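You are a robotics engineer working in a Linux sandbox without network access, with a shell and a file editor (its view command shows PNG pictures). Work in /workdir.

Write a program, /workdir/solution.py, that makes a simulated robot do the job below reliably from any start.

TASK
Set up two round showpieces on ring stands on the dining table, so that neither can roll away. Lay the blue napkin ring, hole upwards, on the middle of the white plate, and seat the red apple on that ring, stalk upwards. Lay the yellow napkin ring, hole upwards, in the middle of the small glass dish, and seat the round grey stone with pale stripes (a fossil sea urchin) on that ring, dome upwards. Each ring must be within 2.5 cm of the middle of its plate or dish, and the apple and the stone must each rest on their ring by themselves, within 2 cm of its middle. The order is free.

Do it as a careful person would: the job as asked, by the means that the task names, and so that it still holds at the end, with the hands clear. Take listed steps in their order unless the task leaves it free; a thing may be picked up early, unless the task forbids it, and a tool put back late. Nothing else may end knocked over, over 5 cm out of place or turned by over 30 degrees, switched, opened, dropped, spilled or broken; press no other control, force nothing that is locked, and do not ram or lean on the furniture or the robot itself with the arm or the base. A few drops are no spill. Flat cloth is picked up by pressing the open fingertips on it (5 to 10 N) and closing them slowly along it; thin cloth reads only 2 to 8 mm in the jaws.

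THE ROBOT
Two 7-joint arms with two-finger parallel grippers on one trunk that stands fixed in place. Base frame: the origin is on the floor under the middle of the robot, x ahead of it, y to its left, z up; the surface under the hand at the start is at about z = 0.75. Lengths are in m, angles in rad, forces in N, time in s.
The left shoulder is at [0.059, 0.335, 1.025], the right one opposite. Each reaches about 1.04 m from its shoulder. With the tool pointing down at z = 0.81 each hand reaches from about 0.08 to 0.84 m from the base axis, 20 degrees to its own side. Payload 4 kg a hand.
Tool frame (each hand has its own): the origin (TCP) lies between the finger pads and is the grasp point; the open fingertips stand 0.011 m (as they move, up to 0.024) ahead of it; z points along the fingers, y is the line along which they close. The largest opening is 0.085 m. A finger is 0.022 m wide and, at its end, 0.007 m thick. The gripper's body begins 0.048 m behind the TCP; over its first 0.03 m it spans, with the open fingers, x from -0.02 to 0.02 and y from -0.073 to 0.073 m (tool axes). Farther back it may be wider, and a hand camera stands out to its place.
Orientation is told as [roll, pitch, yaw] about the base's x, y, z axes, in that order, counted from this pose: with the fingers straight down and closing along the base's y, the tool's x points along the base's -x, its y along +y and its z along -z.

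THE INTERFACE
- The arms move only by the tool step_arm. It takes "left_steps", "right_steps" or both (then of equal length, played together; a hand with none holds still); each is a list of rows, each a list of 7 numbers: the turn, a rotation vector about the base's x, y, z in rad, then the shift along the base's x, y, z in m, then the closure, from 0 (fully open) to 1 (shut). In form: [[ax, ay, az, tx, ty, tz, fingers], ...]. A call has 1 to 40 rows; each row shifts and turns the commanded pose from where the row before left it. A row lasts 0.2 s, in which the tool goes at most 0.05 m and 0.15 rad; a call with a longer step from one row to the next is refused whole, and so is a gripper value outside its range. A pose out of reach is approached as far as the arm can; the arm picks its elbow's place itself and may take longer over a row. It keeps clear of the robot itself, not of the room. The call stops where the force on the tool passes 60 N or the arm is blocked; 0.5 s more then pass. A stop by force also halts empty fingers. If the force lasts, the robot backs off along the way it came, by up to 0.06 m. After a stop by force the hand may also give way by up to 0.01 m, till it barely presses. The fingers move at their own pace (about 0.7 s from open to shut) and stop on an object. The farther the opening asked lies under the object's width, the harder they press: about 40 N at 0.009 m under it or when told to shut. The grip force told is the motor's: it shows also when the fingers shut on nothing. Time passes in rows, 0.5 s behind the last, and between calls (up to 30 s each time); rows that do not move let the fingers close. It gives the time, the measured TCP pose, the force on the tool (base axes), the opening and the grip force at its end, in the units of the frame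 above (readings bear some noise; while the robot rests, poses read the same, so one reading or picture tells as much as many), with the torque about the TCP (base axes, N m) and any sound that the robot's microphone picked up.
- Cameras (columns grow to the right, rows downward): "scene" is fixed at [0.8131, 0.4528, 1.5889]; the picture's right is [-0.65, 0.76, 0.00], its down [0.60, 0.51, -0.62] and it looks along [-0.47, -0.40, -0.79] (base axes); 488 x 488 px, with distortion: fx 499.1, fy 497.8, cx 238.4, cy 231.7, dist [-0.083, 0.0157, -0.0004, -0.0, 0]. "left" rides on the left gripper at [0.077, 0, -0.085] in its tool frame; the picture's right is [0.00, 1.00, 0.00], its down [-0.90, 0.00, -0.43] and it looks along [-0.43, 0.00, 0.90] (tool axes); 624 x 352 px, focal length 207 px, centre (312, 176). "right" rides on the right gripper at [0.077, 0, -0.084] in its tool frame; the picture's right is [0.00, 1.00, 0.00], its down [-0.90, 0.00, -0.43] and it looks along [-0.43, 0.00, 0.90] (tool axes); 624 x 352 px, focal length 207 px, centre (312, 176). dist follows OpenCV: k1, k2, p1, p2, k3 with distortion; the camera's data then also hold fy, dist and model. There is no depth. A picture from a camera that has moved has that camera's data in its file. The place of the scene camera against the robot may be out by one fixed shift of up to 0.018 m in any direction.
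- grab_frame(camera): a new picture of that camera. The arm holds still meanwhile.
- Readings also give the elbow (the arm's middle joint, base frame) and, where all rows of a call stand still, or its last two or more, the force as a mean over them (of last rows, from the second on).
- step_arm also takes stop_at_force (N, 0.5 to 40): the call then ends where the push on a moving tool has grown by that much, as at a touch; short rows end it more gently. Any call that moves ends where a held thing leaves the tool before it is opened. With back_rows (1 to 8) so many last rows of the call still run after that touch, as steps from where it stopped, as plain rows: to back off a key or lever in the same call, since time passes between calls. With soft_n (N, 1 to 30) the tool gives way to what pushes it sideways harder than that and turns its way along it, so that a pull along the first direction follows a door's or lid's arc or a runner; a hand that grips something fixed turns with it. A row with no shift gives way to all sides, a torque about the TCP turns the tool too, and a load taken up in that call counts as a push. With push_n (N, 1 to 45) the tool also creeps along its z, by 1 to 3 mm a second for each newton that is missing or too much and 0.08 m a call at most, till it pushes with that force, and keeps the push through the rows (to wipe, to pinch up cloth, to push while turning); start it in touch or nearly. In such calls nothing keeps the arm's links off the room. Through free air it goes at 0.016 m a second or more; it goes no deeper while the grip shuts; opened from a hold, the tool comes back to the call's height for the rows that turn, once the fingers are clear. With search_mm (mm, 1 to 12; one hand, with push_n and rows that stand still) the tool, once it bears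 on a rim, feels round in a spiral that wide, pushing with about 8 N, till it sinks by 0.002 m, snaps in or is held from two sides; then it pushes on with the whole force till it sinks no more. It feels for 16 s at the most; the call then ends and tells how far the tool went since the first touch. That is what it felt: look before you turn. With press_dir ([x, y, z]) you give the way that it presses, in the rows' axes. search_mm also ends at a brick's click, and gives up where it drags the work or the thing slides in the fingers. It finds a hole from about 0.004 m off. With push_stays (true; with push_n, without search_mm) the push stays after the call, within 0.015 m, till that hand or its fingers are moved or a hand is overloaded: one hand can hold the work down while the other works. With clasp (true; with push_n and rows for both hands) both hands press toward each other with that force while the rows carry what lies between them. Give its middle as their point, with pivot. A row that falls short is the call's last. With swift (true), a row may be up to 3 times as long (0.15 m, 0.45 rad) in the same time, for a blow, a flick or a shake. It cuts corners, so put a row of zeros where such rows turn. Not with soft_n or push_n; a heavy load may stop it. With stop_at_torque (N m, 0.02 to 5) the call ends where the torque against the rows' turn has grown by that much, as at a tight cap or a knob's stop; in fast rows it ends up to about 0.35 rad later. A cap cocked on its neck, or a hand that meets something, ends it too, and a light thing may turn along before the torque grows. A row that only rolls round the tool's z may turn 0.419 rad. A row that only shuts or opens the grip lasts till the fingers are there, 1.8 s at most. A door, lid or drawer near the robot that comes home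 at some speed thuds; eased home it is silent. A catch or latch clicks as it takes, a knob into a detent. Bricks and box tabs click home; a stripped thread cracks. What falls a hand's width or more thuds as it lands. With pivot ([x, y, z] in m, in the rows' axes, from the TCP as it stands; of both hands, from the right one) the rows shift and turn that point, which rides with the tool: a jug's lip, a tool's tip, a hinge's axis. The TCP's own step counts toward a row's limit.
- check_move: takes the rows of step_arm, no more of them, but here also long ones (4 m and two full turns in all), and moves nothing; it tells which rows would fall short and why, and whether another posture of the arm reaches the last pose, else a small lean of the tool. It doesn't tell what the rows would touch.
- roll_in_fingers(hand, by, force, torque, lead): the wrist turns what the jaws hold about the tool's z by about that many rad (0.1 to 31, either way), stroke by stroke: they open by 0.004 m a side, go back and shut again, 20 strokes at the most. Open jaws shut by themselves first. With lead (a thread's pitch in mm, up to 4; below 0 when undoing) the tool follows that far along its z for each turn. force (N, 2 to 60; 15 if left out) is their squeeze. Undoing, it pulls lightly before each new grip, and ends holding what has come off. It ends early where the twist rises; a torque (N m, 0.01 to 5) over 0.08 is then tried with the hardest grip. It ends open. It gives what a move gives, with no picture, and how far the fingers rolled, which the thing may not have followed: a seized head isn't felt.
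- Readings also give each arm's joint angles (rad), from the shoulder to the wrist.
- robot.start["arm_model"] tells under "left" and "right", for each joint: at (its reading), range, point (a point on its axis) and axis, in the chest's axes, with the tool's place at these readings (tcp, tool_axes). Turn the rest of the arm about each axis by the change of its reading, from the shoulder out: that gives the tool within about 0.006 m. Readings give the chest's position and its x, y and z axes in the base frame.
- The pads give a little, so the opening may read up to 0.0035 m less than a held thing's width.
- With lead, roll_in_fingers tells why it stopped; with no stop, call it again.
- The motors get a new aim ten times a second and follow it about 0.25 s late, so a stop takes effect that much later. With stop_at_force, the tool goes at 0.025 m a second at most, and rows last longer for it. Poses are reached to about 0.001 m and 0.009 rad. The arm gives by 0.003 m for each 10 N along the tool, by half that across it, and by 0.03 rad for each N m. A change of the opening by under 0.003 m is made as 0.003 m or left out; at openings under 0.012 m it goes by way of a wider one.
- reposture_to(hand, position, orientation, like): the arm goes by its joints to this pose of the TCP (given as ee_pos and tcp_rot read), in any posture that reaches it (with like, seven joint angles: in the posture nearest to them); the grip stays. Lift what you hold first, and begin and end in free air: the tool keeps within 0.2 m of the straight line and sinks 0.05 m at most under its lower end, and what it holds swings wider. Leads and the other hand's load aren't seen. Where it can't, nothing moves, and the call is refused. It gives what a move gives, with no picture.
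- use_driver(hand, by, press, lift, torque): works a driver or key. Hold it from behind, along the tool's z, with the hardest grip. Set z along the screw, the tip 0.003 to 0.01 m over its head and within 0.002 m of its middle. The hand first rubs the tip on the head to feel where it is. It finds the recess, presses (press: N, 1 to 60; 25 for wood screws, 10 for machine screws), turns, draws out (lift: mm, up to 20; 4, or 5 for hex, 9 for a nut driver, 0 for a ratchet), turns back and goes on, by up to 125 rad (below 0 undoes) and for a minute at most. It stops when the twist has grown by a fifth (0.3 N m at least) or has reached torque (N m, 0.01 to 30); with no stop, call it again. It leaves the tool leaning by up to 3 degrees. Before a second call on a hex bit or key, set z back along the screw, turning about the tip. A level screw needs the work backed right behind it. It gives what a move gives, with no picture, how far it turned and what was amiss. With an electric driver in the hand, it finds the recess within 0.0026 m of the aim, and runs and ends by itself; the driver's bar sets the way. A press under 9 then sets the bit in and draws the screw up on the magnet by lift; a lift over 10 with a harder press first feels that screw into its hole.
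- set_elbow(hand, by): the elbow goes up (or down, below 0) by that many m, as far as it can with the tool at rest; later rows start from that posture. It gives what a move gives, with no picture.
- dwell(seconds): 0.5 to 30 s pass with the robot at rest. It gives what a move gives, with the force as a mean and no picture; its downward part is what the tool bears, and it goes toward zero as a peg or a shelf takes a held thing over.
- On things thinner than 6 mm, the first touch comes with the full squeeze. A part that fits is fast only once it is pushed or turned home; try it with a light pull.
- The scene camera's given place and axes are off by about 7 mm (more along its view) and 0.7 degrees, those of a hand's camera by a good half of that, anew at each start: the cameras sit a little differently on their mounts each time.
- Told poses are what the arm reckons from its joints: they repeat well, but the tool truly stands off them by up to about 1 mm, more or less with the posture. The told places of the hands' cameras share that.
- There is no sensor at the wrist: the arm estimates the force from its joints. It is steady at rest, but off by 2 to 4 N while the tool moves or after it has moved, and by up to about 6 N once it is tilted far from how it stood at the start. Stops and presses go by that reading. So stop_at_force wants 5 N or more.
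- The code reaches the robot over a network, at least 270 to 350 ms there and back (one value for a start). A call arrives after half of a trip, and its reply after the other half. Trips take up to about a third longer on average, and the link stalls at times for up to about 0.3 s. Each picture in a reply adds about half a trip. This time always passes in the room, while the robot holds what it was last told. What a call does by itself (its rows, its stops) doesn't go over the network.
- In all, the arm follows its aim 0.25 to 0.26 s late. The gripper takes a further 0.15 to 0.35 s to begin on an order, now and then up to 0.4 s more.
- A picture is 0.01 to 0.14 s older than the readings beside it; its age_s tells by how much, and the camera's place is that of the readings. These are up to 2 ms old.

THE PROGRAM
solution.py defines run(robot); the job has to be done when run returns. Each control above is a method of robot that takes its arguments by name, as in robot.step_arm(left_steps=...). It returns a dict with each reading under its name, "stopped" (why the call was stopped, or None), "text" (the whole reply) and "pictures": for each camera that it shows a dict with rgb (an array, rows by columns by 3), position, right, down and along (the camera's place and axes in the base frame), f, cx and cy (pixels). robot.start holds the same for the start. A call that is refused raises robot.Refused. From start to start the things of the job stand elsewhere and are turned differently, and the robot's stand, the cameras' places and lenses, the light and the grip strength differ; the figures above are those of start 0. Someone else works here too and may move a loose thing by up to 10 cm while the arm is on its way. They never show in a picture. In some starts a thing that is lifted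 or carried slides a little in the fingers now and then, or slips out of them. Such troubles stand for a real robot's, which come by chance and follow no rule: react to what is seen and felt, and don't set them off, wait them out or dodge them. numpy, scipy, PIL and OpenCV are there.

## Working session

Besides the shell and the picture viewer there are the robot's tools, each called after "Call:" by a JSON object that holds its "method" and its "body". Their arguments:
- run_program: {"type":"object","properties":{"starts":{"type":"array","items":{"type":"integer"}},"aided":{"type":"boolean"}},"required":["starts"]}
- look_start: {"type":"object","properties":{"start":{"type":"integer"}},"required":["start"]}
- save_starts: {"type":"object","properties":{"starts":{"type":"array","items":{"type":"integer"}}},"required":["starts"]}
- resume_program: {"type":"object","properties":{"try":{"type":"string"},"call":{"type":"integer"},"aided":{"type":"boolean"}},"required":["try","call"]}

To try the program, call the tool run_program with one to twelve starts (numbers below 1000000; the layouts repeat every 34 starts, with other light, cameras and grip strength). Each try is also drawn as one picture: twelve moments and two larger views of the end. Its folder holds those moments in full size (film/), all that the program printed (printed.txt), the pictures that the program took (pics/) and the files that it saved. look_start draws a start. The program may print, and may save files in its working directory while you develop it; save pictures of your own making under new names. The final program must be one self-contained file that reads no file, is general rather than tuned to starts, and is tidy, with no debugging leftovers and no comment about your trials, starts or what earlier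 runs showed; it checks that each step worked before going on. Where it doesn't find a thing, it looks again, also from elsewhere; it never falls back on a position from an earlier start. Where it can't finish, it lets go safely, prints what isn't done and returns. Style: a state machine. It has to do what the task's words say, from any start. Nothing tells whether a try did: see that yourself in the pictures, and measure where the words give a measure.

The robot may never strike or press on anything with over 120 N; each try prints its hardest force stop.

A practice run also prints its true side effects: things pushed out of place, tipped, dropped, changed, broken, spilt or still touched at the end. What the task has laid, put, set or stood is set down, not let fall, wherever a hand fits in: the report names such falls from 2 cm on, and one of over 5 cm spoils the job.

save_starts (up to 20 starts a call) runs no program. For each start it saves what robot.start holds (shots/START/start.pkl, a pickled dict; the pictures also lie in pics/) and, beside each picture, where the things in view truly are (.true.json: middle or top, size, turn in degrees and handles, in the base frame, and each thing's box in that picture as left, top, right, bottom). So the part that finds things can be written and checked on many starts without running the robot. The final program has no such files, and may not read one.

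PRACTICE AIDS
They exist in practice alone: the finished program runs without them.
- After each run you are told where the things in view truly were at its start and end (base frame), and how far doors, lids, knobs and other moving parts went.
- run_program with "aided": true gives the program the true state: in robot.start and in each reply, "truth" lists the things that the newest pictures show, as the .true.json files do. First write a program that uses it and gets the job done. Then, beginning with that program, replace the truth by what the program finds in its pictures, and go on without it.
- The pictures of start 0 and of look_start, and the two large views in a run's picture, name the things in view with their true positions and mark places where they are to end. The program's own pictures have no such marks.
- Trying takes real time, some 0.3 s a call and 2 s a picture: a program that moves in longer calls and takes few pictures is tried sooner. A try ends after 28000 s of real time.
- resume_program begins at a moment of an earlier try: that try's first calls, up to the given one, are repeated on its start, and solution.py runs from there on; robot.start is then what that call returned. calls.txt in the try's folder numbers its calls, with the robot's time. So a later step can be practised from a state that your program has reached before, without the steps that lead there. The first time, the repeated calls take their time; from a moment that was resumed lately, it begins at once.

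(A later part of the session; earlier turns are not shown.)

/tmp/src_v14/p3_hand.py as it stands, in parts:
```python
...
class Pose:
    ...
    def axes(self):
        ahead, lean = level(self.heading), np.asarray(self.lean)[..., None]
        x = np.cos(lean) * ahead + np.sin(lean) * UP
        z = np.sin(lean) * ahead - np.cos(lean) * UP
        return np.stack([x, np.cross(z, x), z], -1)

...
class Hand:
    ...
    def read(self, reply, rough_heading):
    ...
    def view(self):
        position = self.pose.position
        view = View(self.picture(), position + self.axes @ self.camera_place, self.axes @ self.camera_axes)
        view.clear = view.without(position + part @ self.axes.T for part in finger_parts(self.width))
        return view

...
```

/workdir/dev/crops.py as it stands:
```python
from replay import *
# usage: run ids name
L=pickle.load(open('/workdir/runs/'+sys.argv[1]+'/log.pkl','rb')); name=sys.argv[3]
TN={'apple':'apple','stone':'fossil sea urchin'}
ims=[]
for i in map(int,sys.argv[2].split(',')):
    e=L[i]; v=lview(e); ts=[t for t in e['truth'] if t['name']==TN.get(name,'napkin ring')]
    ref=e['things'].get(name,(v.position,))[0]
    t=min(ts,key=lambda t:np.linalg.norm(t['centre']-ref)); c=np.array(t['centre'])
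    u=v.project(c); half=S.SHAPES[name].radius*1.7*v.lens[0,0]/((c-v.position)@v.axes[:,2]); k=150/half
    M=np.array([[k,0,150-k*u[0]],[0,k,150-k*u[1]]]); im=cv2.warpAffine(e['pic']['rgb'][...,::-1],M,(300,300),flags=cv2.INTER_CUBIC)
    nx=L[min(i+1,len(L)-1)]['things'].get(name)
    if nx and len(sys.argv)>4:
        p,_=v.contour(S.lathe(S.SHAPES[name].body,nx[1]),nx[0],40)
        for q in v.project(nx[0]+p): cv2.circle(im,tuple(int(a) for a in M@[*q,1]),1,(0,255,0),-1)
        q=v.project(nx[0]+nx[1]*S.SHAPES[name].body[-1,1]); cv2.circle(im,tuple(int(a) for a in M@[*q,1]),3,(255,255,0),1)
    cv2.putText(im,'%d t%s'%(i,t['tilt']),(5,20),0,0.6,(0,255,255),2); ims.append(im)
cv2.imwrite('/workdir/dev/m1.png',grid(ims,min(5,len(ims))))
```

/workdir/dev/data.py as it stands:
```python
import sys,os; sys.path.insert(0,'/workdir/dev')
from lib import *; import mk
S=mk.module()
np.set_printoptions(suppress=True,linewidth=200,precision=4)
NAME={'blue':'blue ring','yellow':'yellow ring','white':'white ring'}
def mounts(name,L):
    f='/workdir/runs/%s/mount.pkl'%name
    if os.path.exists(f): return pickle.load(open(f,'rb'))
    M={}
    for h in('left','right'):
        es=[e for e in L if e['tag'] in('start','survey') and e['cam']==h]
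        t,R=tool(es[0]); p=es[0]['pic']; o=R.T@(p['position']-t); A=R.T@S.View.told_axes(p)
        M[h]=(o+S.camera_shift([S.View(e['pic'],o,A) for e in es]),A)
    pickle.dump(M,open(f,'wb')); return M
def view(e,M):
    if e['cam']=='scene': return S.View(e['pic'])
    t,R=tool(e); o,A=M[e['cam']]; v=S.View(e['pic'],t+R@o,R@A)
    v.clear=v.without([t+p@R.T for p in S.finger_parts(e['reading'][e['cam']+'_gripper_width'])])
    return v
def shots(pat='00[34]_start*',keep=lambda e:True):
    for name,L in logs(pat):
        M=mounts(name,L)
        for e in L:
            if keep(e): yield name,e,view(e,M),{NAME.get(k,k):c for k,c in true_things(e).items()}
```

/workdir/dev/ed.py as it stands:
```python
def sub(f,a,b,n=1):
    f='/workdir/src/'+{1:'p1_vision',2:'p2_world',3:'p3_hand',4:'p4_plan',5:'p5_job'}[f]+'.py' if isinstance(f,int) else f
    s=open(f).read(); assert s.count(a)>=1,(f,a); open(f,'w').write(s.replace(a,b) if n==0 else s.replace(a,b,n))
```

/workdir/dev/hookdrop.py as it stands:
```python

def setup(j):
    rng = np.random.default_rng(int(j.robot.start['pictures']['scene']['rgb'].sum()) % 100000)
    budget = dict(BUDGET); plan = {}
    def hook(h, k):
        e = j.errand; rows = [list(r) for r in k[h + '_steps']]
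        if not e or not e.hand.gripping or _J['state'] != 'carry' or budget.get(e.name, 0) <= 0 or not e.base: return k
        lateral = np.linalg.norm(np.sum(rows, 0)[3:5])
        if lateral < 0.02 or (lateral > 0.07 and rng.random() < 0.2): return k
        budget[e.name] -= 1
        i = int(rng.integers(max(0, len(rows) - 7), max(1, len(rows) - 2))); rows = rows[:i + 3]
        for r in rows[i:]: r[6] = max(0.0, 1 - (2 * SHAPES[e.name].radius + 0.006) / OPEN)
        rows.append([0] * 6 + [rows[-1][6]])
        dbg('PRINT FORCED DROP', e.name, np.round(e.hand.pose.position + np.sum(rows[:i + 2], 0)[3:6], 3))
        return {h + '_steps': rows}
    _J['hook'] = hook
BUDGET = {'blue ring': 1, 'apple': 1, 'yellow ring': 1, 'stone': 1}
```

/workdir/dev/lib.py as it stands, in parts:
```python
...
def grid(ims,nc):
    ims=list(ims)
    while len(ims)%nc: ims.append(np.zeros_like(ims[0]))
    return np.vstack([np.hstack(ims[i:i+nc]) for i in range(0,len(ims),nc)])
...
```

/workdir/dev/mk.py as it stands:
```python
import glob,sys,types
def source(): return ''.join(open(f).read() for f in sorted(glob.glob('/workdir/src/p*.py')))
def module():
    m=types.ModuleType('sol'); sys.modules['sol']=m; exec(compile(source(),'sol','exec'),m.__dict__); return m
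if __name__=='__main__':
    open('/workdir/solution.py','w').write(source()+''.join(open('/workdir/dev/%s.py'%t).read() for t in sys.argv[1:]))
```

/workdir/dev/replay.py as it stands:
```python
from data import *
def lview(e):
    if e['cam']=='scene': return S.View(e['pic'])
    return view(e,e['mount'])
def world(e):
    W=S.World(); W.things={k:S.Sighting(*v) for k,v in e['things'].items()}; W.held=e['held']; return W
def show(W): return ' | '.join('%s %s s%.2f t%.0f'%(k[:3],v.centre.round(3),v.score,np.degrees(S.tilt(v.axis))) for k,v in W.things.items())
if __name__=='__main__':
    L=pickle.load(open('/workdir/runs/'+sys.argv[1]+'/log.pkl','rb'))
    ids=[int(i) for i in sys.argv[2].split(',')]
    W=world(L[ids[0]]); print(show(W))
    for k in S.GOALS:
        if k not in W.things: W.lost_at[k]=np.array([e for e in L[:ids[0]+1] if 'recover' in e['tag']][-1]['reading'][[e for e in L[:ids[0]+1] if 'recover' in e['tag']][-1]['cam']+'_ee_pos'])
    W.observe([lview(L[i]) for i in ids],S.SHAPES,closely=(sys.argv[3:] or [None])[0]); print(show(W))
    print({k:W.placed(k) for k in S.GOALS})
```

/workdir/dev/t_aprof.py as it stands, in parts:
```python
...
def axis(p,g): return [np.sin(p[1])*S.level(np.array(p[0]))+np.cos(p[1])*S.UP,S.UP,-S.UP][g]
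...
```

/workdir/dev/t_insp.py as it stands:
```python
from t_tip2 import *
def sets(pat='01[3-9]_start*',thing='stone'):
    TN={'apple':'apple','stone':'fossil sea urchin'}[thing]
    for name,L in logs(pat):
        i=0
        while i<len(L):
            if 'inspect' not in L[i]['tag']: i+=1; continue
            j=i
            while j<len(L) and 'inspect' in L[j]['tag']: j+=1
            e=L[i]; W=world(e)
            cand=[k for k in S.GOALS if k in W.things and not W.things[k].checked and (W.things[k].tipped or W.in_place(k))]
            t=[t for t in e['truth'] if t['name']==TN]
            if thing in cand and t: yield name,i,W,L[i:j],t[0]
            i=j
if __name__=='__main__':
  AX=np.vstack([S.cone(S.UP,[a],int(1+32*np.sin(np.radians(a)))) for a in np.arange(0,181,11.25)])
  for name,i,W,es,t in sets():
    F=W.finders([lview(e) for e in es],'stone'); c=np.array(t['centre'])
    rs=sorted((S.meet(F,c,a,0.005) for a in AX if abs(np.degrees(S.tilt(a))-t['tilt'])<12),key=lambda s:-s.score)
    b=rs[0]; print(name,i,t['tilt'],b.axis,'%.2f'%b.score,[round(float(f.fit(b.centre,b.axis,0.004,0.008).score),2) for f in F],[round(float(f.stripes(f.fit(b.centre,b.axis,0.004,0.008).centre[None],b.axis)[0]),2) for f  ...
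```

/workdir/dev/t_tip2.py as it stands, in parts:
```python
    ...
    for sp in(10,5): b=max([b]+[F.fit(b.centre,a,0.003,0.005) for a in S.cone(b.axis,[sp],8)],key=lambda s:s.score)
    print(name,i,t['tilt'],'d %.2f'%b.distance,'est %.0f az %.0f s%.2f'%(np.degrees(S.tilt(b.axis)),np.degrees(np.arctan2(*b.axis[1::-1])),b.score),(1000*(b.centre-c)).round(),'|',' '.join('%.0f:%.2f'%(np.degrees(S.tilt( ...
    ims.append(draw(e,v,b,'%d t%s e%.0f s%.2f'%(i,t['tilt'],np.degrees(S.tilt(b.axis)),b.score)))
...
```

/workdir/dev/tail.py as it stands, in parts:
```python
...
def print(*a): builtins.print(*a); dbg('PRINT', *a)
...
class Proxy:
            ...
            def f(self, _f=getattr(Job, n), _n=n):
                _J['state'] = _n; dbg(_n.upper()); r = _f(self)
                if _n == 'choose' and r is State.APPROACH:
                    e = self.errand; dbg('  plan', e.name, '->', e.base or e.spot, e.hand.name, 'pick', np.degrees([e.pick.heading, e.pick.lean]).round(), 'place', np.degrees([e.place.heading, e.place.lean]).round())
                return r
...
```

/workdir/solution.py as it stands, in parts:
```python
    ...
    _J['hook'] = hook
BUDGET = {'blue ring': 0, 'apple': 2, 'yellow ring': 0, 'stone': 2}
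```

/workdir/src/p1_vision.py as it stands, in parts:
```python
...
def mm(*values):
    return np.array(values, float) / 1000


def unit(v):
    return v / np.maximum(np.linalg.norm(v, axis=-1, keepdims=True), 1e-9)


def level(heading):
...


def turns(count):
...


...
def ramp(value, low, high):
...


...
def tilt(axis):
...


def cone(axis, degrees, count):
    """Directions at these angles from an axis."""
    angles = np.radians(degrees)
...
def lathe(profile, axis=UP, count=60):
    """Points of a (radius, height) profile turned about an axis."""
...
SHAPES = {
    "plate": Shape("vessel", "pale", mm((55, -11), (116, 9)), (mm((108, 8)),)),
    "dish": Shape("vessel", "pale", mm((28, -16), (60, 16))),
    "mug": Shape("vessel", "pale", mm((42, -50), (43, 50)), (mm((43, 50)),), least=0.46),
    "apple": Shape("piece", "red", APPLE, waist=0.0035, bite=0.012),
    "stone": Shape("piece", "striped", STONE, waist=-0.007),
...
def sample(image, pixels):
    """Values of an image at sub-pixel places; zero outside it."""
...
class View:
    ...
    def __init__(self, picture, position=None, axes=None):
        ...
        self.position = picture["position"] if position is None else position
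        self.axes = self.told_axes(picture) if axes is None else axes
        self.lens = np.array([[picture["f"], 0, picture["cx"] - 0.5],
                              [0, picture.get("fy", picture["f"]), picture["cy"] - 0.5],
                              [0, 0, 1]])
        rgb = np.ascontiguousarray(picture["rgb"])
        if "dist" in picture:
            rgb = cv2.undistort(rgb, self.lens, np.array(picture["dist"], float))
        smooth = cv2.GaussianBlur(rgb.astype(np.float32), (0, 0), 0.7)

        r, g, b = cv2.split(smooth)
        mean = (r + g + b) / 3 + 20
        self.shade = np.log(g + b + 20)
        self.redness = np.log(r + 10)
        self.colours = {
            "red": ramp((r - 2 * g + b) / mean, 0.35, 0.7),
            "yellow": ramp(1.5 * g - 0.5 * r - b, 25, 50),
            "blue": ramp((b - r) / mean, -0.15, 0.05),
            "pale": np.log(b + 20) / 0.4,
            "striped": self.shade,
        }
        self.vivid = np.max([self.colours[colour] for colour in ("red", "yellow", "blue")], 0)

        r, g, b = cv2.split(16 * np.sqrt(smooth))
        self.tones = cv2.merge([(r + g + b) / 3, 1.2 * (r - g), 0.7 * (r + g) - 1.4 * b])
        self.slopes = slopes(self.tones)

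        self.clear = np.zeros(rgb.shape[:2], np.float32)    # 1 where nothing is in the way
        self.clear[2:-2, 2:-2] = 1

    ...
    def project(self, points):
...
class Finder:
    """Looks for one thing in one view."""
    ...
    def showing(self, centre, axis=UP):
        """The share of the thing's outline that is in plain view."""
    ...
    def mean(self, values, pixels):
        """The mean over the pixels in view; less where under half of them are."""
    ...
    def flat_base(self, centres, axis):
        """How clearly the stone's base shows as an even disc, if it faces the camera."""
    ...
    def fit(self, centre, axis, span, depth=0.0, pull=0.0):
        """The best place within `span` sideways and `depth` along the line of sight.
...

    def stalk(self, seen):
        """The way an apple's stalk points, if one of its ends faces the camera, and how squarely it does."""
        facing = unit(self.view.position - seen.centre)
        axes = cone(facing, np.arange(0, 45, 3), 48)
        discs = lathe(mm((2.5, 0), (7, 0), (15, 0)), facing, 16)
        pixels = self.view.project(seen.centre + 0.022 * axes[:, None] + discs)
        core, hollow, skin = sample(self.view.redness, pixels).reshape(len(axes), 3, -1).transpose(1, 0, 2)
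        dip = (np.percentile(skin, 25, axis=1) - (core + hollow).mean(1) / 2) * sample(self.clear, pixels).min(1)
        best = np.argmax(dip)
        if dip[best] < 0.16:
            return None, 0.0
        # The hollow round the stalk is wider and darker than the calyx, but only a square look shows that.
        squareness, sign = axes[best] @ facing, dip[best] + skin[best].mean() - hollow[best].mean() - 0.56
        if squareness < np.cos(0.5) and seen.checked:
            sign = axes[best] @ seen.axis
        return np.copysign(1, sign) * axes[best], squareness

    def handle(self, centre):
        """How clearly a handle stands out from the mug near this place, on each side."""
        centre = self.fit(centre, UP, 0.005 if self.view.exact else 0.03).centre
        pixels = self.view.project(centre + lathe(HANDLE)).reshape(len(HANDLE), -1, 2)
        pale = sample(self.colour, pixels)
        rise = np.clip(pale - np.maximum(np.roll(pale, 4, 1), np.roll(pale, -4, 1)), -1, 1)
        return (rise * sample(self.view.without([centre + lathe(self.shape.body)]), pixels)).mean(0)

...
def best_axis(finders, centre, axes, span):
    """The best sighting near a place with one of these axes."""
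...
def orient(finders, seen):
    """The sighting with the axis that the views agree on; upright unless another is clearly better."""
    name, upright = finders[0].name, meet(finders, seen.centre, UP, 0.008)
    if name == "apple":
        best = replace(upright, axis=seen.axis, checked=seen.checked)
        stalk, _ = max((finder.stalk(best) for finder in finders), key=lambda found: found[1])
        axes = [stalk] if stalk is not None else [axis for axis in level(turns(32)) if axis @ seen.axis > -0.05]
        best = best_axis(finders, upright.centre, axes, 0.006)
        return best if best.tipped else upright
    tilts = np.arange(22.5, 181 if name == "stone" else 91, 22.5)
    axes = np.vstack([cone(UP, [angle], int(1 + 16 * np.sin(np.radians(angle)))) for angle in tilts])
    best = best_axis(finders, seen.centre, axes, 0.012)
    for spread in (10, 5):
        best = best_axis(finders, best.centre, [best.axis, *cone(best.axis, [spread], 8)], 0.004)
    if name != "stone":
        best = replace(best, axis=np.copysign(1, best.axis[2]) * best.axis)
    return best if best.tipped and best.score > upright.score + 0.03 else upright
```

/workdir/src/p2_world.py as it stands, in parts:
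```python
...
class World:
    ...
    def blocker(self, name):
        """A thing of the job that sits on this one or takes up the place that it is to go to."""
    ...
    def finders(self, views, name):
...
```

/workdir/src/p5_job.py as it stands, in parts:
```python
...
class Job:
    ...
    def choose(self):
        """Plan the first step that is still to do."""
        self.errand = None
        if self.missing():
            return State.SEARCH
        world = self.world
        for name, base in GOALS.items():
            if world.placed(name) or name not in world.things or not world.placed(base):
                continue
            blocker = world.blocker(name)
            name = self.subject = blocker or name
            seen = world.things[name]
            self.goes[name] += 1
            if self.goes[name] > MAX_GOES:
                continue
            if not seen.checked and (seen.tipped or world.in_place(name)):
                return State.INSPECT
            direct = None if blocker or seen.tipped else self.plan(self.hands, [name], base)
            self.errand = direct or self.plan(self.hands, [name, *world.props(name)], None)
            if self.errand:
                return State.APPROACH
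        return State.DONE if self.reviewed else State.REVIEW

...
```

View /workdir/dev/m1.png

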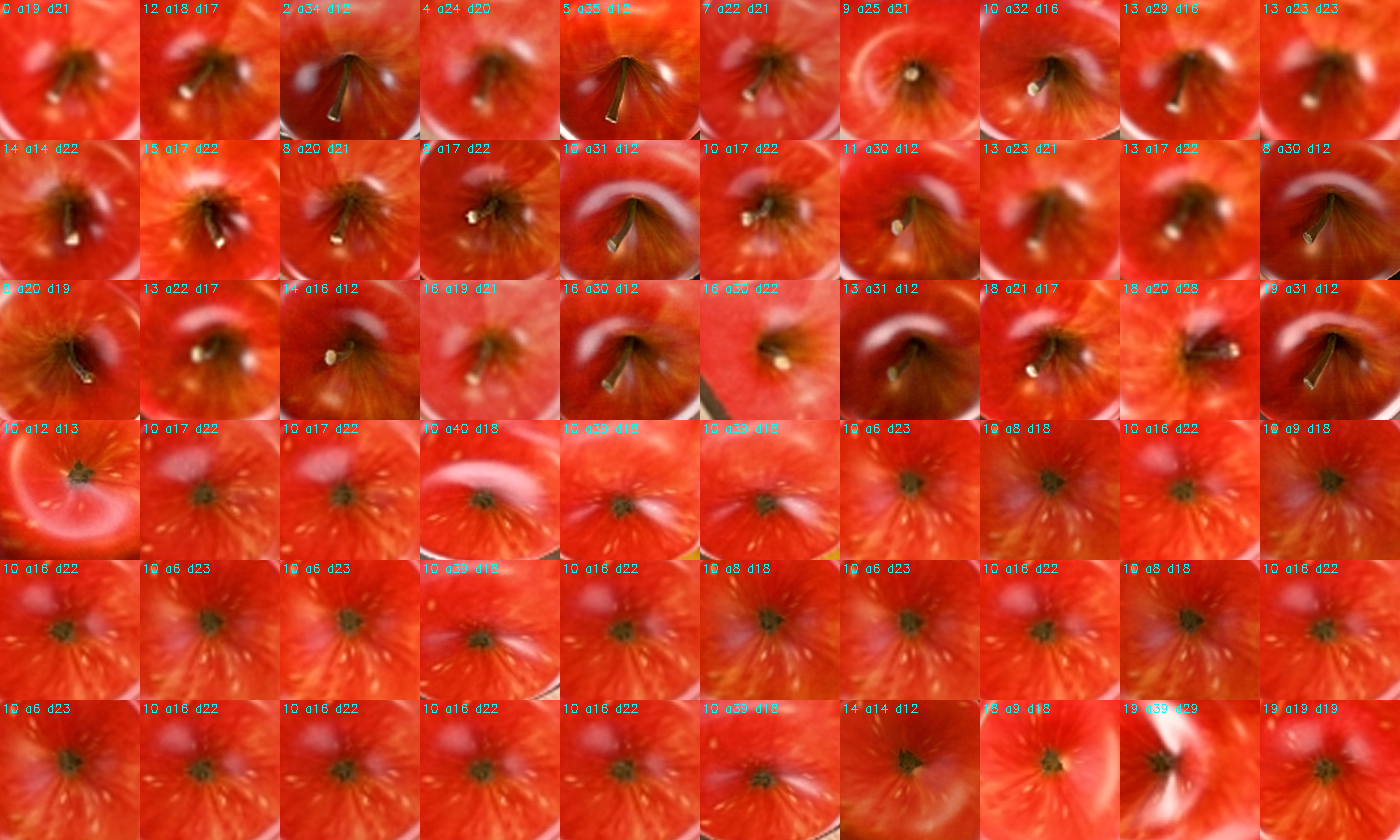

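```bash
cd /workdir/dev; cat > t_pole3.py <<'EOF'
from replay import *
P=pickle.load(open('/tmp/pole.pkl','rb'))
R=np.array([1.5,3,4.5,6,7.5,9,11,13,15])
rows=[]; seen=set()
for o in P:
    key=(o['name'],round(o['ang']),round(o['dist'],2),o['up'])
    if key in seen: continue
    seen.add(key)
    v=lview(o['e']); F=S.Finder(v,'apple',v.clear); c=F.fit(o['c'],S.UP,0.004).centre
    facing=S.unit(v.position-c); axes=S.cone(facing,np.arange(0,45,3),48)
    pix=v.project(c+0.022*axes[:,None]+S.lathe(S.mm((2.5,0),(7,0),(15,0)),facing,16))
    core,hol,skin=S.sample(v.redness,pix).reshape(len(axes),3,-1).transpose(1,0,2)
    dip=(np.percentile(skin,25,axis=1)-(core+hol).mean(1)/2)*S.sample(v.clear,pix).min(1); b=np.argmax(dip)
    old=dip[b]+skin[b].mean()-hol[b].mean()
    # centre on the darkest small disc
    dip2=(np.percentile(skin,25,axis=1)-core.mean(1))*S.sample(v.clear,pix).min(1); b2=np.argmax(dip2)
    rgb=cv2.GaussianBlur(o['e']['pic']['rgb'].astype(np.float32),(0,0),0.7)
    pr=[S.sample(rgb,v.project(c+0.022*axes[k]+S.lathe(np.column_stack([R/1000,0*R]),facing,24))).reshape(len(R),24,3) for k in(b,b2)]
    rows.append(dict(name=o['name'],i=o['i'],up=o['up'],ang=o['ang'],dist=o['dist'],old=old,dip=dip[b],dip2=dip2[b2],pr=pr,err=np.degrees(S.tilt(axes[b2])),err1=np.degrees(S.tilt(axes[b]))))
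pickle.dump(rows,open('/tmp/pole3.pkl','wb'))
EOF
python3 t_pole3.py; cat > t_pole4.py <<'EOF'
import pickle,numpy as np
np.set_printoptions(suppress=True,linewidth=200,precision=2)
rows=[r for r in pickle.load(open('/tmp/pole3.pkl','rb')) if r['ang']<33]
up=np.array([r['up'] for r in rows]); print(len(up),up.sum())
def rep(n,f):
    x=np.array([f(r) for r in rows]); print('%-28s stalk'%n,np.percentile(x[up],[0,2,10,50,100]),'calyx',np.percentile(x[~up],[0,50,90,100]))
L=lambda r,k=1:np.log(r['pr'][k][...,0]+10)
for n in('old','dip','dip2','err','err1'): rep(n,lambda r:r[n])
for k in(0,1):
  for a,b in((3,6),(3,8),(4,7),(4,8),(5,8)):
    rep('k%d mean %d-%d'%(k,a,b),lambda r:L(r,k)[b].mean()-L(r,k)[a].mean())
    rep('k%d max/min %d-%d'%(k,a,b),lambda r:(L(r,k)[b]-L(r,k)[a]).max())
  for a in(2,3,4):
    rep('k%d sharp %d'%(k,a),lambda r:(L(r,k)[7].mean()-L(r,k)[a].mean())/(L(r,k)[7].mean()-L(r,k)[0].mean()))
    G=lambda r:(r['pr'][k][...,1]-r['pr'][k][...,2])/(r['pr'][k][...,0]-r['pr'][k][...,2]+10)
    rep('k%d hue %d'%(k,a),lambda r:G(r)[a:a+2].mean()-G(r)[7:].mean())
EOF
python3 t_pole4.py
```

```text
250 227
old                          stalk [0.12 0.6  0.67 0.84 1.27] calyx [0.32 0.52 0.64 0.67]
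dip                          stalk [0.07 0.39 0.43 0.52 0.78] calyx [0.23 0.37 0.44 0.49]
dip2                         stalk [0.07 0.58 0.66 0.77 1.26] calyx [0.48 0.65 0.73 0.82]
err                          stalk [ 0.71  0.98  1.6   3.97 25.12] calyx [ 1.78  6.29 10.76 15.03]
err1                         stalk [ 0.28  0.76  1.53  3.68 22.97] calyx [ 1.13  7.61 10.54 17.96]
k0 mean 3-6                  stalk [0.01 0.19 0.25 0.34 0.55] calyx [0.04 0.15 0.19 0.2 ]
k0 max/min 3-6               stalk [0.21 0.4  0.46 0.61 1.15] calyx [0.08 0.25 0.33 0.43]
k0 mean 3-8                  stalk [0.04 0.24 0.3  0.4  0.65] calyx [0.06 0.19 0.26 0.26]
k0 max/min 3-8               stalk [0.24 0.44 0.5  0.65 1.32] calyx [0.11 0.27 0.38 0.7 ]
k0 mean 4-7                  stalk [0.02 0.14 0.17 0.25 0.41] calyx [0.02 0.1  0.14 0.15]
k0 max/min 4-7               stalk [0.23 0.3  0.36 0.49 0.87] calyx [0.07 0.17 0.29 0.45]
k0 mean 4-8                  stalk [0.05 0.15 0.19 0.27 0.43] calyx [0.03 0.12 0.17 0.19]
k0 max/min 4-8               stalk [0.29 0.33 0.4  0.51 0.95] calyx [0.07 0.2  0.3  0.58]
k0 mean 5-8                  stalk [0.01 0.08 0.11 0.16 0.27] calyx [0.03 0.09 0.12 0.14]
k0 max/min 5-8               stalk [0.21 0.25 0.29 0.39 0.76] calyx [0.07 0.16 0.23 0.41]
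k0 sharp 2                   stalk [0.38 0.44 0.52 0.66 0.87] calyx [0.25 0.38 0.45 0.49]
k0 hue 2                     stalk [-0.03  0.02  0.05  0.1   0.17] calyx [0.04 0.06 0.1  0.1 ]
k0 sharp 3                   stalk [-0.25  0.25  0.33  0.47  0.72] calyx [0.07 0.21 0.27 0.29]
k0 hue 3                     stalk [-0.02  0.01  0.03  0.07  0.13] calyx [0.01 0.02 0.04 0.05]
k0 sharp 4                   stalk [-0.41  0.13  0.19  0.3   0.57] calyx [0.03 0.13 0.18 0.18]
k0 hue 4                     stalk [-0.02 -0.01  0.01  0.04  0.09] calyx [-0.    0.01  0.02  0.03]
k1 mean 3-6                  stalk [0.02 0.19 0.24 0.33 0.52] calyx [0.04 0.15 0.19 0.2 ]
k1 max/min 3-6               stalk [0.27 0.38 0.45 0.6  1.03] calyx [0.08 0.23 0.33 0.43]
k1 mean 3-8                  stalk [0.   0.24 0.29 0.39 0.62] calyx [0.06 0.19 0.26 0.26]
k1 max/min 3-8               stalk [0.22 0.42 0.49 0.62 1.06] calyx [0.11 0.27 0.37 0.7 ]
k1 mean 4-7                  stalk [-0.02  0.13  0.16  0.24  0.38] calyx [0.02 0.1  0.14 0.15]
k1 max/min 4-7               stalk [0.16 0.3  0.35 0.5  0.88] calyx [0.07 0.16 0.29 0.45]
k1 mean 4-8                  stalk [-0.01  0.14  0.18  0.26  0.43] calyx [0.03 0.12 0.17 0.19]
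k1 max/min 4-8               stalk [0.24 0.32 0.39 0.51 0.93] calyx [0.07 0.2  0.29 0.58]
k1 mean 5-8                  stalk [-0.02  0.07  0.1   0.15  0.26] calyx [0.03 0.08 0.11 0.14]
k1 max/min 5-8               stalk [0.16 0.24 0.29 0.39 0.91] calyx [0.07 0.16 0.23 0.41]
k1 sharp 2                   stalk [ 0.38  0.43  0.48  0.61 21.44] calyx [0.25 0.38 0.44 0.49]
k1 hue 2                     stalk [0.   0.03 0.05 0.1  0.17] calyx [0.04 0.06 0.1  0.1 ]
k1 sharp 3                   stalk [ 0.2   0.24  0.31  0.43 16.26] calyx [0.07 0.21 0.26 0.29]
k1 hue 3                     stalk [-0.01  0.01  0.03  0.07  0.12] calyx [0.02 0.02 0.04 0.05]
k1 sharp 4                   stalk [ 0.09  0.13  0.19  0.27 21.17] calyx [0.03 0.13 0.17 0.18]
k1 hue 4                     stalk [-0.02 -0.02  0.01  0.04  0.08] calyx [-0.    0.01  0.02  0.03]
```

```bash
cd /workdir/dev; cat > t_pole5.py <<'EOF'
import pickle,numpy as np,itertools
np.set_printoptions(suppress=True,linewidth=200,precision=2)
rows=[r for r in pickle.load(open('/tmp/pole3.pkl','rb')) if r['ang']<43 and r['err']<20]
up=np.array([r['up'] for r in rows]); print(len(up),up.sum())
X=np.array([r['pr'][1] for r in rows]); L=np.log(X[...,0]+10); H=np.log((X[...,1]+10)/(X[...,0]+10)); B=np.log((X[...,2]+10)/(X[...,0]+10)); U=(X[...,1]-X[...,2])/(X[...,0]-X[...,2]+10)
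for n,A in(('L',L-L[:,8:].mean(2,keepdims=True)),('H',H),('B',B),('U',U)):
    for c,m in(('stalk',up),('calyx',~up)): print(n,c,np.median(A[m],2).mean(0),np.median(A[m],2).std(0))
F={}
for n,A in(('L',L),('H',H),('U',U)):
    for st,f in(('med',lambda a:np.median(a,-1)),('mean',lambda a:a.mean(-1)),('std',lambda a:a.std(-1))):
        for a in range(9):
            if n!='L' or st=='std': F['%s%s%d'%(n,st,a)]=f(A[:,a])
            for b in range(a+1,9):
                if st!='std': F['%s%s%d-%d'%(n,st,b,a)]=f(A[:,b]-A[:,a])
def sep(x):
    s=np.sign(x[up].mean()-x[~up].mean()); x=s*x
    return (x[up].mean()-x[~up].mean())/(x[up].std()+x[~up].std()),s*np.percentile(x[up],[0,2,50]),s*np.percentile(x[~up],[100,90,50])
r1=sorted(F,key=lambda k:-sep(F[k])[0])
for k in r1[:8]: print(k,*sep(F[k]))
res=[]
for a,b in itertools.combinations(F,2):
    Z=np.column_stack([F[a],F[b]]); C=np.cov(Z[up].T)+np.cov(Z[~up].T)+1e-6*np.eye(2); w=np.linalg.solve(C,Z[up].mean(0)-Z[~up].mean(0)); w/=np.abs(w).max(); res.append((sep(Z@w),a,b,w))
for r in sorted(res,key=lambda r:-r[0][0])[:10]: print(*r[1:],*r[0])
EOF
python3 t_pole5.py
```

```text
302 270
L stalk [-0.92 -0.77 -0.54 -0.38 -0.26 -0.15 -0.04  0.01  0.02] [0.18 0.14 0.1  0.09 0.07 0.06 0.05 0.04 0.03]
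L calyx [-0.73 -0.55 -0.29 -0.17 -0.11 -0.07 -0.04 -0.02  0.  ] [0.17 0.15 0.09 0.07 0.06 0.05 0.04 0.02 0.01]
H stalk [-0.71 -0.87 -0.9  -0.96 -0.97 -0.97 -1.   -1.09 -1.2 ] [0.13 0.09 0.06 0.07 0.08 0.1  0.11 0.13 0.13]
H calyx [-0.53 -0.75 -1.05 -1.24 -1.29 -1.27 -1.3  -1.32 -1.28] [0.17 0.12 0.14 0.16 0.14 0.14 0.11 0.1  0.12]
B stalk [-1.74 -1.98 -2.06 -2.06 -1.9  -1.72 -1.66 -1.8  -1.93] [0.25 0.22 0.22 0.21 0.25 0.33 0.36 0.37 0.37]
B calyx [-1.35 -1.62 -1.98 -2.17 -2.09 -1.99 -1.97 -2.01 -1.99] [0.23 0.29 0.34 0.38 0.38 0.41 0.32 0.28 0.27]
U stalk [0.33 0.28 0.27 0.24 0.21 0.18 0.15 0.15 0.16] [0.07 0.05 0.03 0.04 0.03 0.03 0.03 0.03 0.03]
U calyx [0.39 0.28 0.2  0.15 0.13 0.12 0.12 0.12 0.13] [0.1  0.07 0.05 0.04 0.03 0.03 0.03 0.02 0.02]
Hmed3-1 1.5684683 [-0.32 -0.21 -0.1 ] [-0.05 -0.16 -0.51]
Hmean3-1 1.4980563 [-0.33 -0.24 -0.12] [-0.03 -0.21 -0.54]
Hmed2-1 1.470454 [-0.18 -0.13 -0.06] [-0.03 -0.09 -0.32]
Umean3 1.4446882 [0.11 0.17 0.25] [0.19 0.18 0.16]
Hmed4 1.4261616 [-1.25 -1.15 -0.97] [-0.97 -1.08 -1.3 ]
Hmean4-1 1.4206241 [-0.46 -0.3  -0.14] [-0.07 -0.28 -0.56]
Umean3-1 1.4165533 [-0.14 -0.11 -0.05] [-0.06 -0.1  -0.14]
Lmean7-3 1.4098254 [0.14 0.17 0.35] [0.24 0.22 0.16]
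Hmean3-1 Umean3 [0.25 1.  ] 3.4360259863071794 [0.13 0.15 0.21] [0.09 0.07 0.03]
Hmean4-1 Umean3 [0.23 1.  ] 3.32057360240443 [0.09 0.15 0.21] [0.08 0.07 0.03]
Hmean3-1 Umean2 [0.3 1. ] 3.213722632796501 [0.14 0.16 0.23] [0.13 0.1  0.06]
Hmed3-1 Umean3 [0.25 1.  ] 3.087486286081782 [0.1  0.16 0.22] [0.13 0.07 0.04]
Hmean4-0 Umean3 [0.14 1.  ] 3.0588288040216045 [0.07 0.14 0.2 ] [0.1  0.07 0.04]
Hmean3-2 Umean3 [0.59 1.  ] 3.054818846360778 [0.11 0.14 0.22] [0.09 0.07 0.04]
Hmean3-1 Umean4 [0.24 1.  ] 3.0465416293362986 [0.1  0.12 0.18] [0.08 0.06 0.02]
Hmed4 Umean4 [0.26 1.  ] 2.9916708189861576 [-0.13 -0.11 -0.04] [-0.15 -0.17 -0.21]
Hmean4 Umean3 [0.23 1.  ] 2.986792115969564 [-0.09 -0.07  0.01] [-0.1  -0.12 -0.14]
Hmean4-1 Umean2 [0.27 1.  ] 2.9851018457652936 [0.1  0.15 0.23] [0.11 0.1  0.06]
```

```bash
cd /workdir; cat > /tmp/e3.py <<'EOF'
import sys,re; sys.path.insert(0,'/workdir/dev')
from ed import sub
s=open('/workdir/src/p1_vision.py').read()
a=s.index('    def stalk(self, seen):'); b=s.index('    def handle(self, centre):')
s=s[:a]+'''    def end(self, centre):
        """The apple's end that faces the camera: its direction, how plainly it shows, and its russet.

        That is positive for the stalk's brown hollow, and negative for the calyx, a green speck on red.
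        """
        facing = unit(self.view.position - centre)
        axes = cone(facing, np.arange(0, 55, 3), 48)
        circles = lathe(mm((3, 0), (6, 0), (15, 0)), facing, 24)
        pixels = self.view.project(centre + 0.022 * axes[:, None] + circles)
        r, g, b = sample(self.view.smooth, pixels).reshape(len(axes), 3, -1, 3).transpose(3, 0, 1, 2) + 10
        dip = np.log(np.percentile(r[:, 2], 25, axis=1) / r[:, 0].mean(1)) * sample(self.clear, pixels).min(1)
        best = np.argmax(dip)
        r, g, b = r[best], g[best], b[best]
        russet = np.mean((g[1] - b[1]) / (abs(r[1] - b[1]) + 10) + np.log(g[1] / r[1] * r[0] / g[0]) / 4) - 0.11
        return axes[best], ramp(dip[best], 0.25, 0.45) * ramp(axes[best] @ facing, 0.55, 1), russet

'''+s[b:]
open('/workdir/src/p1_vision.py','w').write(s)
sub(1,'''        smooth = cv2.GaussianBlur(rgb.astype(np.float32), (0, 0), 0.7)

        r, g, b = cv2.split(smooth)''','''        self.smooth = cv2.GaussianBlur(rgb.astype(np.float32), (0, 0), 0.7)

        r, g, b = cv2.split(self.smooth)''')
sub(1,'16 * np.sqrt(smooth)','16 * np.sqrt(self.smooth)')
sub(1,'        self.redness = np.log(r + 10)\n','')
sub(1,'''        best = replace(upright, axis=seen.axis, checked=seen.checked)
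        stalk, _ = max((finder.stalk(best) for finder in finders), key=lambda found: found[1])
        axes = [stalk] if stalk is not None else [axis for axis in level(turns(32)) if axis @ seen.axis > -0.05]
        best = best_axis(finders, upright.centre, axes, 0.006)
        return best if best.tipped else upright
''','''        ends, plainness, russet = map(np.array, zip(*(finder.end(upright.centre) for finder in finders)))
        axes = ends[[np.argmax(plainness)]] if plainness.max() > 0.2 else level(turns(32))
        best = best_axis(finders, upright.centre, axes, 0.006)
        best = replace(best, axis=np.copysign(1, (plainness * russet) @ ends @ best.axis) * best.axis)
        return best if best.tipped else upright
''')
EOF
python3 /tmp/e3.py; cd dev; cat > t_pole6.py <<'EOF'
from replay import *
import glob
P=pickle.load(open('/tmp/pole.pkl','rb')); seen=set(); R=[]
for o in P:
    key=(o['name'],round(o['ang']),round(o['dist'],2),o['up'])
    if key in seen: continue
    seen.add(key); v=lview(o['e']); F=S.Finder(v,'apple',v.clear); c=F.fit(o['c'],S.UP,0.004).centre
    a,p,r=F.end(c); R.append((o['up'],o['ang'],np.degrees(S.tilt(a)),p,r))
    if p<0.2 or (r>0.02)!=o['up'] or abs(r)<0.02 or S.tilt(a)>0.3: print(o['name'],o['i'],o['tag'],np.array(R[-1]))
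R=np.array(R)
for u in(1,0): print(np.percentile(R[R[:,0]==u][:,2:],[0,2,50,98,100],axis=0).T)
EOF
python3 t_pole6.py | cut -c1-150 | tail -40
```

```text
011_start7 18 18 approach apple [ 1.     35.6413  1.9684  0.5756  0.0171]
011_start7 22 22 approach apple [ 1.     40.3213  4.648   0.3491  0.0167]
012_start10 61 61 approach apple [ 0.     39.1579 15.3098  0.084  -0.1217]
012_start10 79 79 approach apple [ 0.     39.6585 13.1182  0.1763 -0.09  ]
012_start14 37 37 release apple [ 0.     37.5531 17.2393  0.084  -0.0746]
012_start15 34 34 search apple [1.     6.4235 9.0817 0.997  0.0119]
013_start10 38 38 recover apple [ 1.     16.4411 19.1324  0.9514  0.1475]
013_start8 91 91 inspect stone [ 1.     40.9654  8.4888  0.1763  0.1222]
014_start13 73 73 inspect  [ 1.     40.2811 12.2286  0.1763  0.1073]
014_start13 89 89 inspect  [ 1.     41.7119 10.5428  0.1763  0.1003]
014_start14 77 77 inspect  [ 1.     41.3579 10.6641  0.1763  0.1136]
015_start17 70 70 inspect  [ 1.     20.2073 22.0265  0.      0.0705]
015_start18 42 42 release apple [ 0.     38.7242 17.9027  0.084  -0.0854]
015_start18 51 51 inspect  [ 0.     40.2359 13.2967  0.0622 -0.0642]
015_start18 52 52 inspect  [ 0.     38.6751 14.2614  0.0311 -0.0338]
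015_start19 47 47 release apple [ 0.     39.2492 12.9144  0.1763 -0.1082]
015_start19 56 56 inspect  [ 0.     40.0526 11.3407  0.1763 -0.0354]
[[ 0.2412  0.8885  3.5401 12.236  22.0265]
 [ 0.      0.2647  0.8079  0.9818  1.    ]
 [ 0.0119  0.0386  0.1046  0.1418  0.1722]]
[[ 3.1095  3.1983  9.3754 17.4914 17.9027]
 [ 0.0311  0.0504  0.8301  0.9819  0.997 ]
 [-0.1217 -0.1161 -0.0764 -0.0348 -0.0338]]
```

```bash
cd /workdir/dev; cat > t_lie.py <<'EOF'
from t_insp import *
ASYM=S.mm((15,-34),(22,-33),(30,-31),(34.3,-25),(36.5,-15),(37.4,-4.6),(37.2,5.3),(35.4,15),(31.2,24),(27.5,29.5),(21.4,32.6),(15,34.5))
import dataclasses
ims=[]
for name,i,W,es,t in sets(thing='apple'):
    if len(es)>5: es=es[:5]
    vs=[lview(e) for e in es]; F=W.finders(vs,'apple'); k=W.things['apple']; F=[f for f in F if f.showing(k.centre)>0.7]
    s=S.orient(F,S.orient(F,k))
    print(name,i,'true',t['tilt'],'est %.0f'%np.degrees(S.tilt(s.axis)),s.axis.round(2),' '.join('[%+.1f p%.2f r%+.2f]'%(a@s.axis,p,r) for a,p,r in(f.end(s.centre) for f in F)))
    old=S.SHAPES['apple']; S.SHAPES['apple']=dataclasses.replace(old,body=ASYM); G=W.finders(vs,'apple')
    print('      asym + %.3f - %.3f'%tuple(S.best_axis(G,s.centre,[g*s.axis,*S.cone(g*s.axis,[10],6)],0.005).score for g in(1,-1))); S.SHAPES['apple']=old
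    for e,v in list(zip(es,vs))[:4]:
        c=s.centre; u=v.project(c); half=0.05*v.lens[0,0]/((c-v.position)@v.axes[:,2]); kk=80/half; M=np.array([[kk,0,80-kk*u[0]],[0,kk,80-kk*u[1]]])
        im=cv2.warpAffine(e['pic']['rgb'][...,::-1],M,(160,160),flags=cv2.INTER_CUBIC); q=v.project(c+0.04*s.axis); cv2.line(im,tuple(int(a) for a in M@[*v.project(c+0.03*s.axis),1]),tuple(int(a) for a in M@[*q,1]),(255,255,0),2); cv2.putText(im,name[:3]+name[9:]+' %d'%i,(2,12),0,0.4,(255,255,0),1); ims.append(im)
cv2.imwrite('m1.png',grid(ims,8))
EOF
python3 t_lie.py
```

```text
013_start11 23 true 103 est 90 [-1. -0. -0.] [-0.0 p0.00 r+0.05] [-1.0 p0.04 r-0.03] [-1.0 p0.00 r+0.02] [-0.2 p0.00 r+0.04]
      asym + 0.794 - 0.796
013_start8 40 true 59 est 61 [ 0.36 -0.8   0.49] [+0.1 p0.00 r+0.03] [+1.0 p0.64 r+0.13] [+0.1 p0.00 r+0.02] [+1.0 p0.02 r+0.09]
      asym + 0.803 - 0.762
014_start14 26 true 38 est 40 [0.37 0.52 0.77] [+1.0 p0.35 r+0.14] [+1.0 p0.00 r-0.05] [+1.0 p1.00 r+0.15] [+1.0 p0.07 r+0.08] [-0.0 p0.00 r+0.05]
      asym + 0.742 - 0.743
015_start18 33 true 83 est 90 [ 0.38  0.92 -0.  ] [-0.7 p0.00 r+0.08] [-0.4 p0.00 r+0.02] [+1.0 p0.08 r+0.06] [-0.2 p0.00 r+0.07]
      asym + 0.759 - 0.767
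015_start18 50 true 176 est 175 [-0.01  0.09 -1.  ] [-1.0 p0.69 r-0.05] [-1.0 p0.18 r-0.06] [-1.0 p0.02 r-0.04] [-1.0 p0.20 r-0.08]
      asym + 0.825 - 0.829
015_start18 60 true 92 est 90 [-0.92  0.38 -0.  ] [+0.3 p0.00 r+0.05] [-1.0 p0.02 r-0.04] [-0.1 p0.00 r+0.01] [-0.4 p0.00 r+0.04]
      asym + 0.743 - 0.727
015_start19 38 true 80 est 90 [-0. -1. -0.] [+0.3 p0.00 r-0.01] [+0.7 p0.00 r+0.06] [+0.0 p0.00 r+0.02] [+1.0 p0.03 r+0.06]
      asym + 0.781 - 0.777
015_start19 55 true 176 est 176 [-0.06  0.02 -1.  ] [-1.0 p1.00 r-0.07] [-1.0 p0.18 r-0.02] [-1.0 p0.43 r-0.07] [-1.0 p0.08 r-0.08]
      asym + 0.841 - 0.851
```

View /workdir/dev/m1.png

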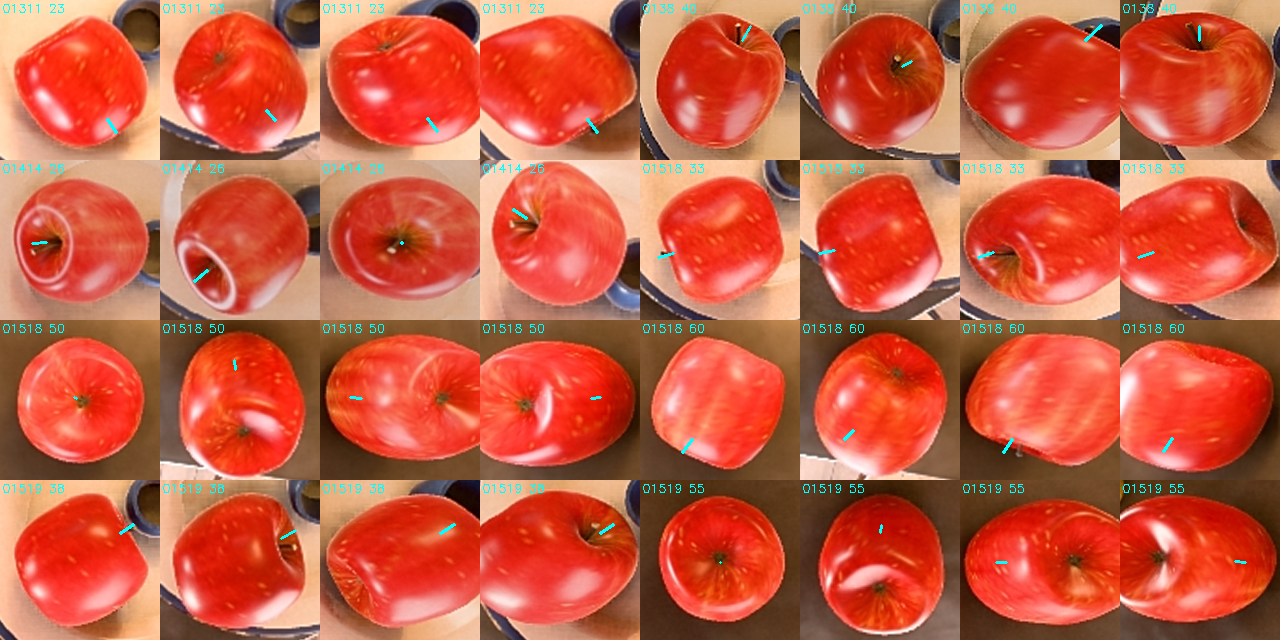

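```bash
cd /workdir/dev; python3 crops.py 015_start18 99,100,101,102,103,109,110,111,112,113 stone; cat > t_inv.py <<'EOF'
from replay import *
L=pickle.load(open('/workdir/runs/015_start18/log.pkl','rb'))
for ids in(range(109,114),range(117,122)):
    e=L[ids[0]]; W=world(e); t=[t for t in e['truth'] if 'fossil' in t['name']][0]; c=np.array(t['centre'])
    vs=[lview(L[i]) for i in ids]; F=W.finders(vs,'stone')
    print(t['tilt'],[round(float(f.showing(c)),2) for f in F])
    b=S.best_axis(F,c,[-S.UP,*S.cone(-S.UP,[8],8)],0.004); print(b,c)
    for f in F:
        s=f.fit(b.centre,b.axis,0.004,0.008); v=f.view
        disc=v.project(s.centre+S.lathe(S.STONE_BASE,b.axis,24))
        print('  %.2f flat %.2f spread %.1f'%(s.score,np.max(f.flat_base(s.centre[None],b.axis)),np.linalg.norm(S.sample(v.tones,disc).std(0))),'face %.2f'%(b.axis@S.unit(s.centre-v.position)))
    k=W.things['stone']; print(S.orient(F,S.orient(F,k)))
EOF
python3 t_inv.py
```

```text
173 [1.0, 1.0, 1.0, 1.0, 1.0]
Sighting(centre=array([0.6273, 0.137 , 0.7683]), axis=array([ 0.1378,  0.0197, -0.9903]), score=np.float64(0.21104198669961532), distance=np.float64(0.262123555978298), checked=False) [0.63  0.138 0.767]
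  0.24 flat 0.21 spread 6.8 face 0.98
  0.06 flat 0.00 spread 16.9 face 0.70
  0.39 flat 0.13 spread 8.2 face 0.74
  0.20 flat 0.14 spread 8.0 face 0.95
  0.33 flat 0.16 spread 7.4 face 0.84
Sighting(centre=array([0.6297, 0.1377, 0.7719]), axis=array([ 0.7599, -0.0581, -0.6474]), score=np.float64(0.33407602090478805), distance=np.float64(0.25338245524904757), checked=False)
173 [1.0, 1.0, 1.0, 1.0, 1.0]
Sighting(centre=array([0.6277, 0.1376, 0.7688]), axis=array([-0.0835, -0.1113, -0.9903]), score=np.float64(0.23064567956130314), distance=np.float64(0.2606149630143537), checked=False) [0.63  0.138 0.767]
  0.23 flat 0.18 spread 6.9 face 0.99
  0.18 flat 0.00 spread 27.0 face 0.83
  0.24 flat 0.12 spread 8.6 face 0.87
  0.29 flat 0.00 spread 15.4 face 0.85
  0.44 flat 0.00 spread 11.5 face 0.73
Sighting(centre=array([0.6298, 0.138 , 0.7747]), axis=array([ 0.8253, -0.1123, -0.5534]), score=np.float64(0.33961916747081056), distance=np.float64(0.2517736538211969), checked=False)
```

View /workdir/dev/m1.png

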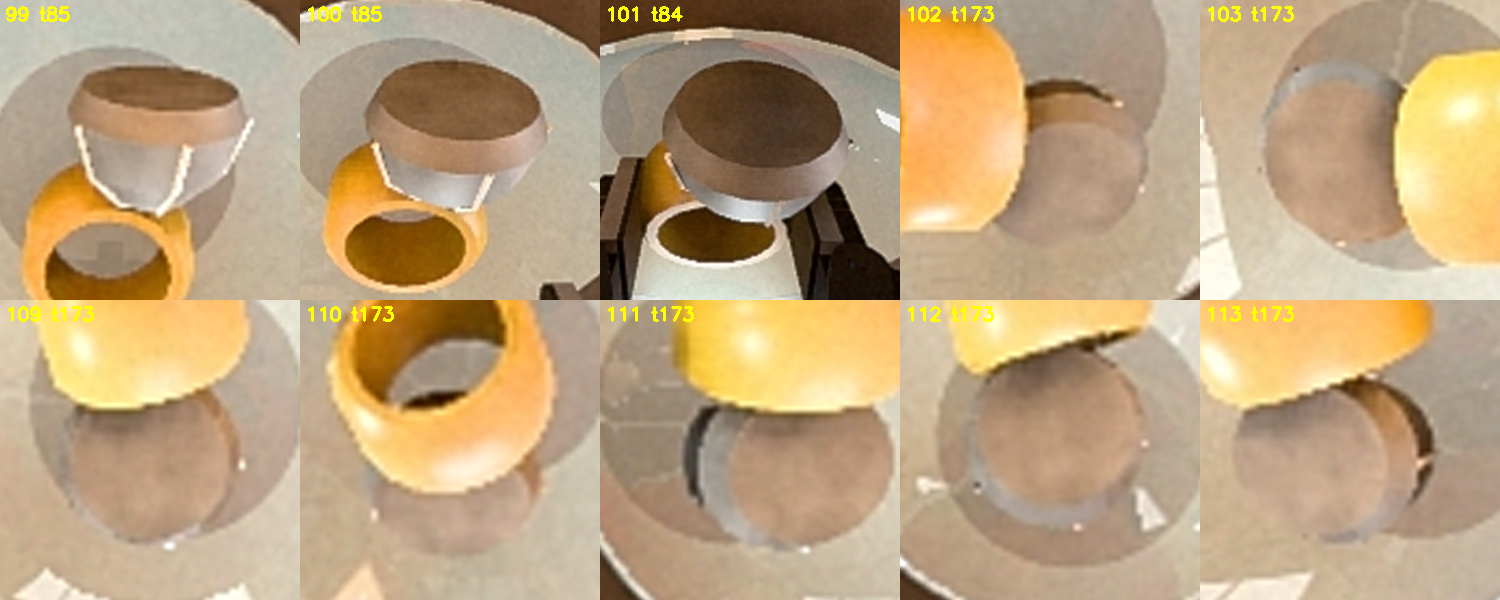

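```bash
cd /workdir; cat > /tmp/e4.py <<'EOF'
import sys,re; sys.path.insert(0,'/workdir/dev')
from ed import sub
sub(5,'''            blocker = world.blocker(name)
''','''            blocker = None if world.things[name].tipped else world.blocker(name)
''')
sub('/workdir/dev/hookdrop.py',"BUDGET = {'blue ring': 0, 'apple': 2, 'yellow ring': 0, 'stone': 2}","BUDGET = {'blue ring': 1, 'apple': 1, 'yellow ring': 1, 'stone': 1}")
EOF
python3 /tmp/e4.py; python3 dev/mk.py tail hookdrop
```

```text
(no output)
```

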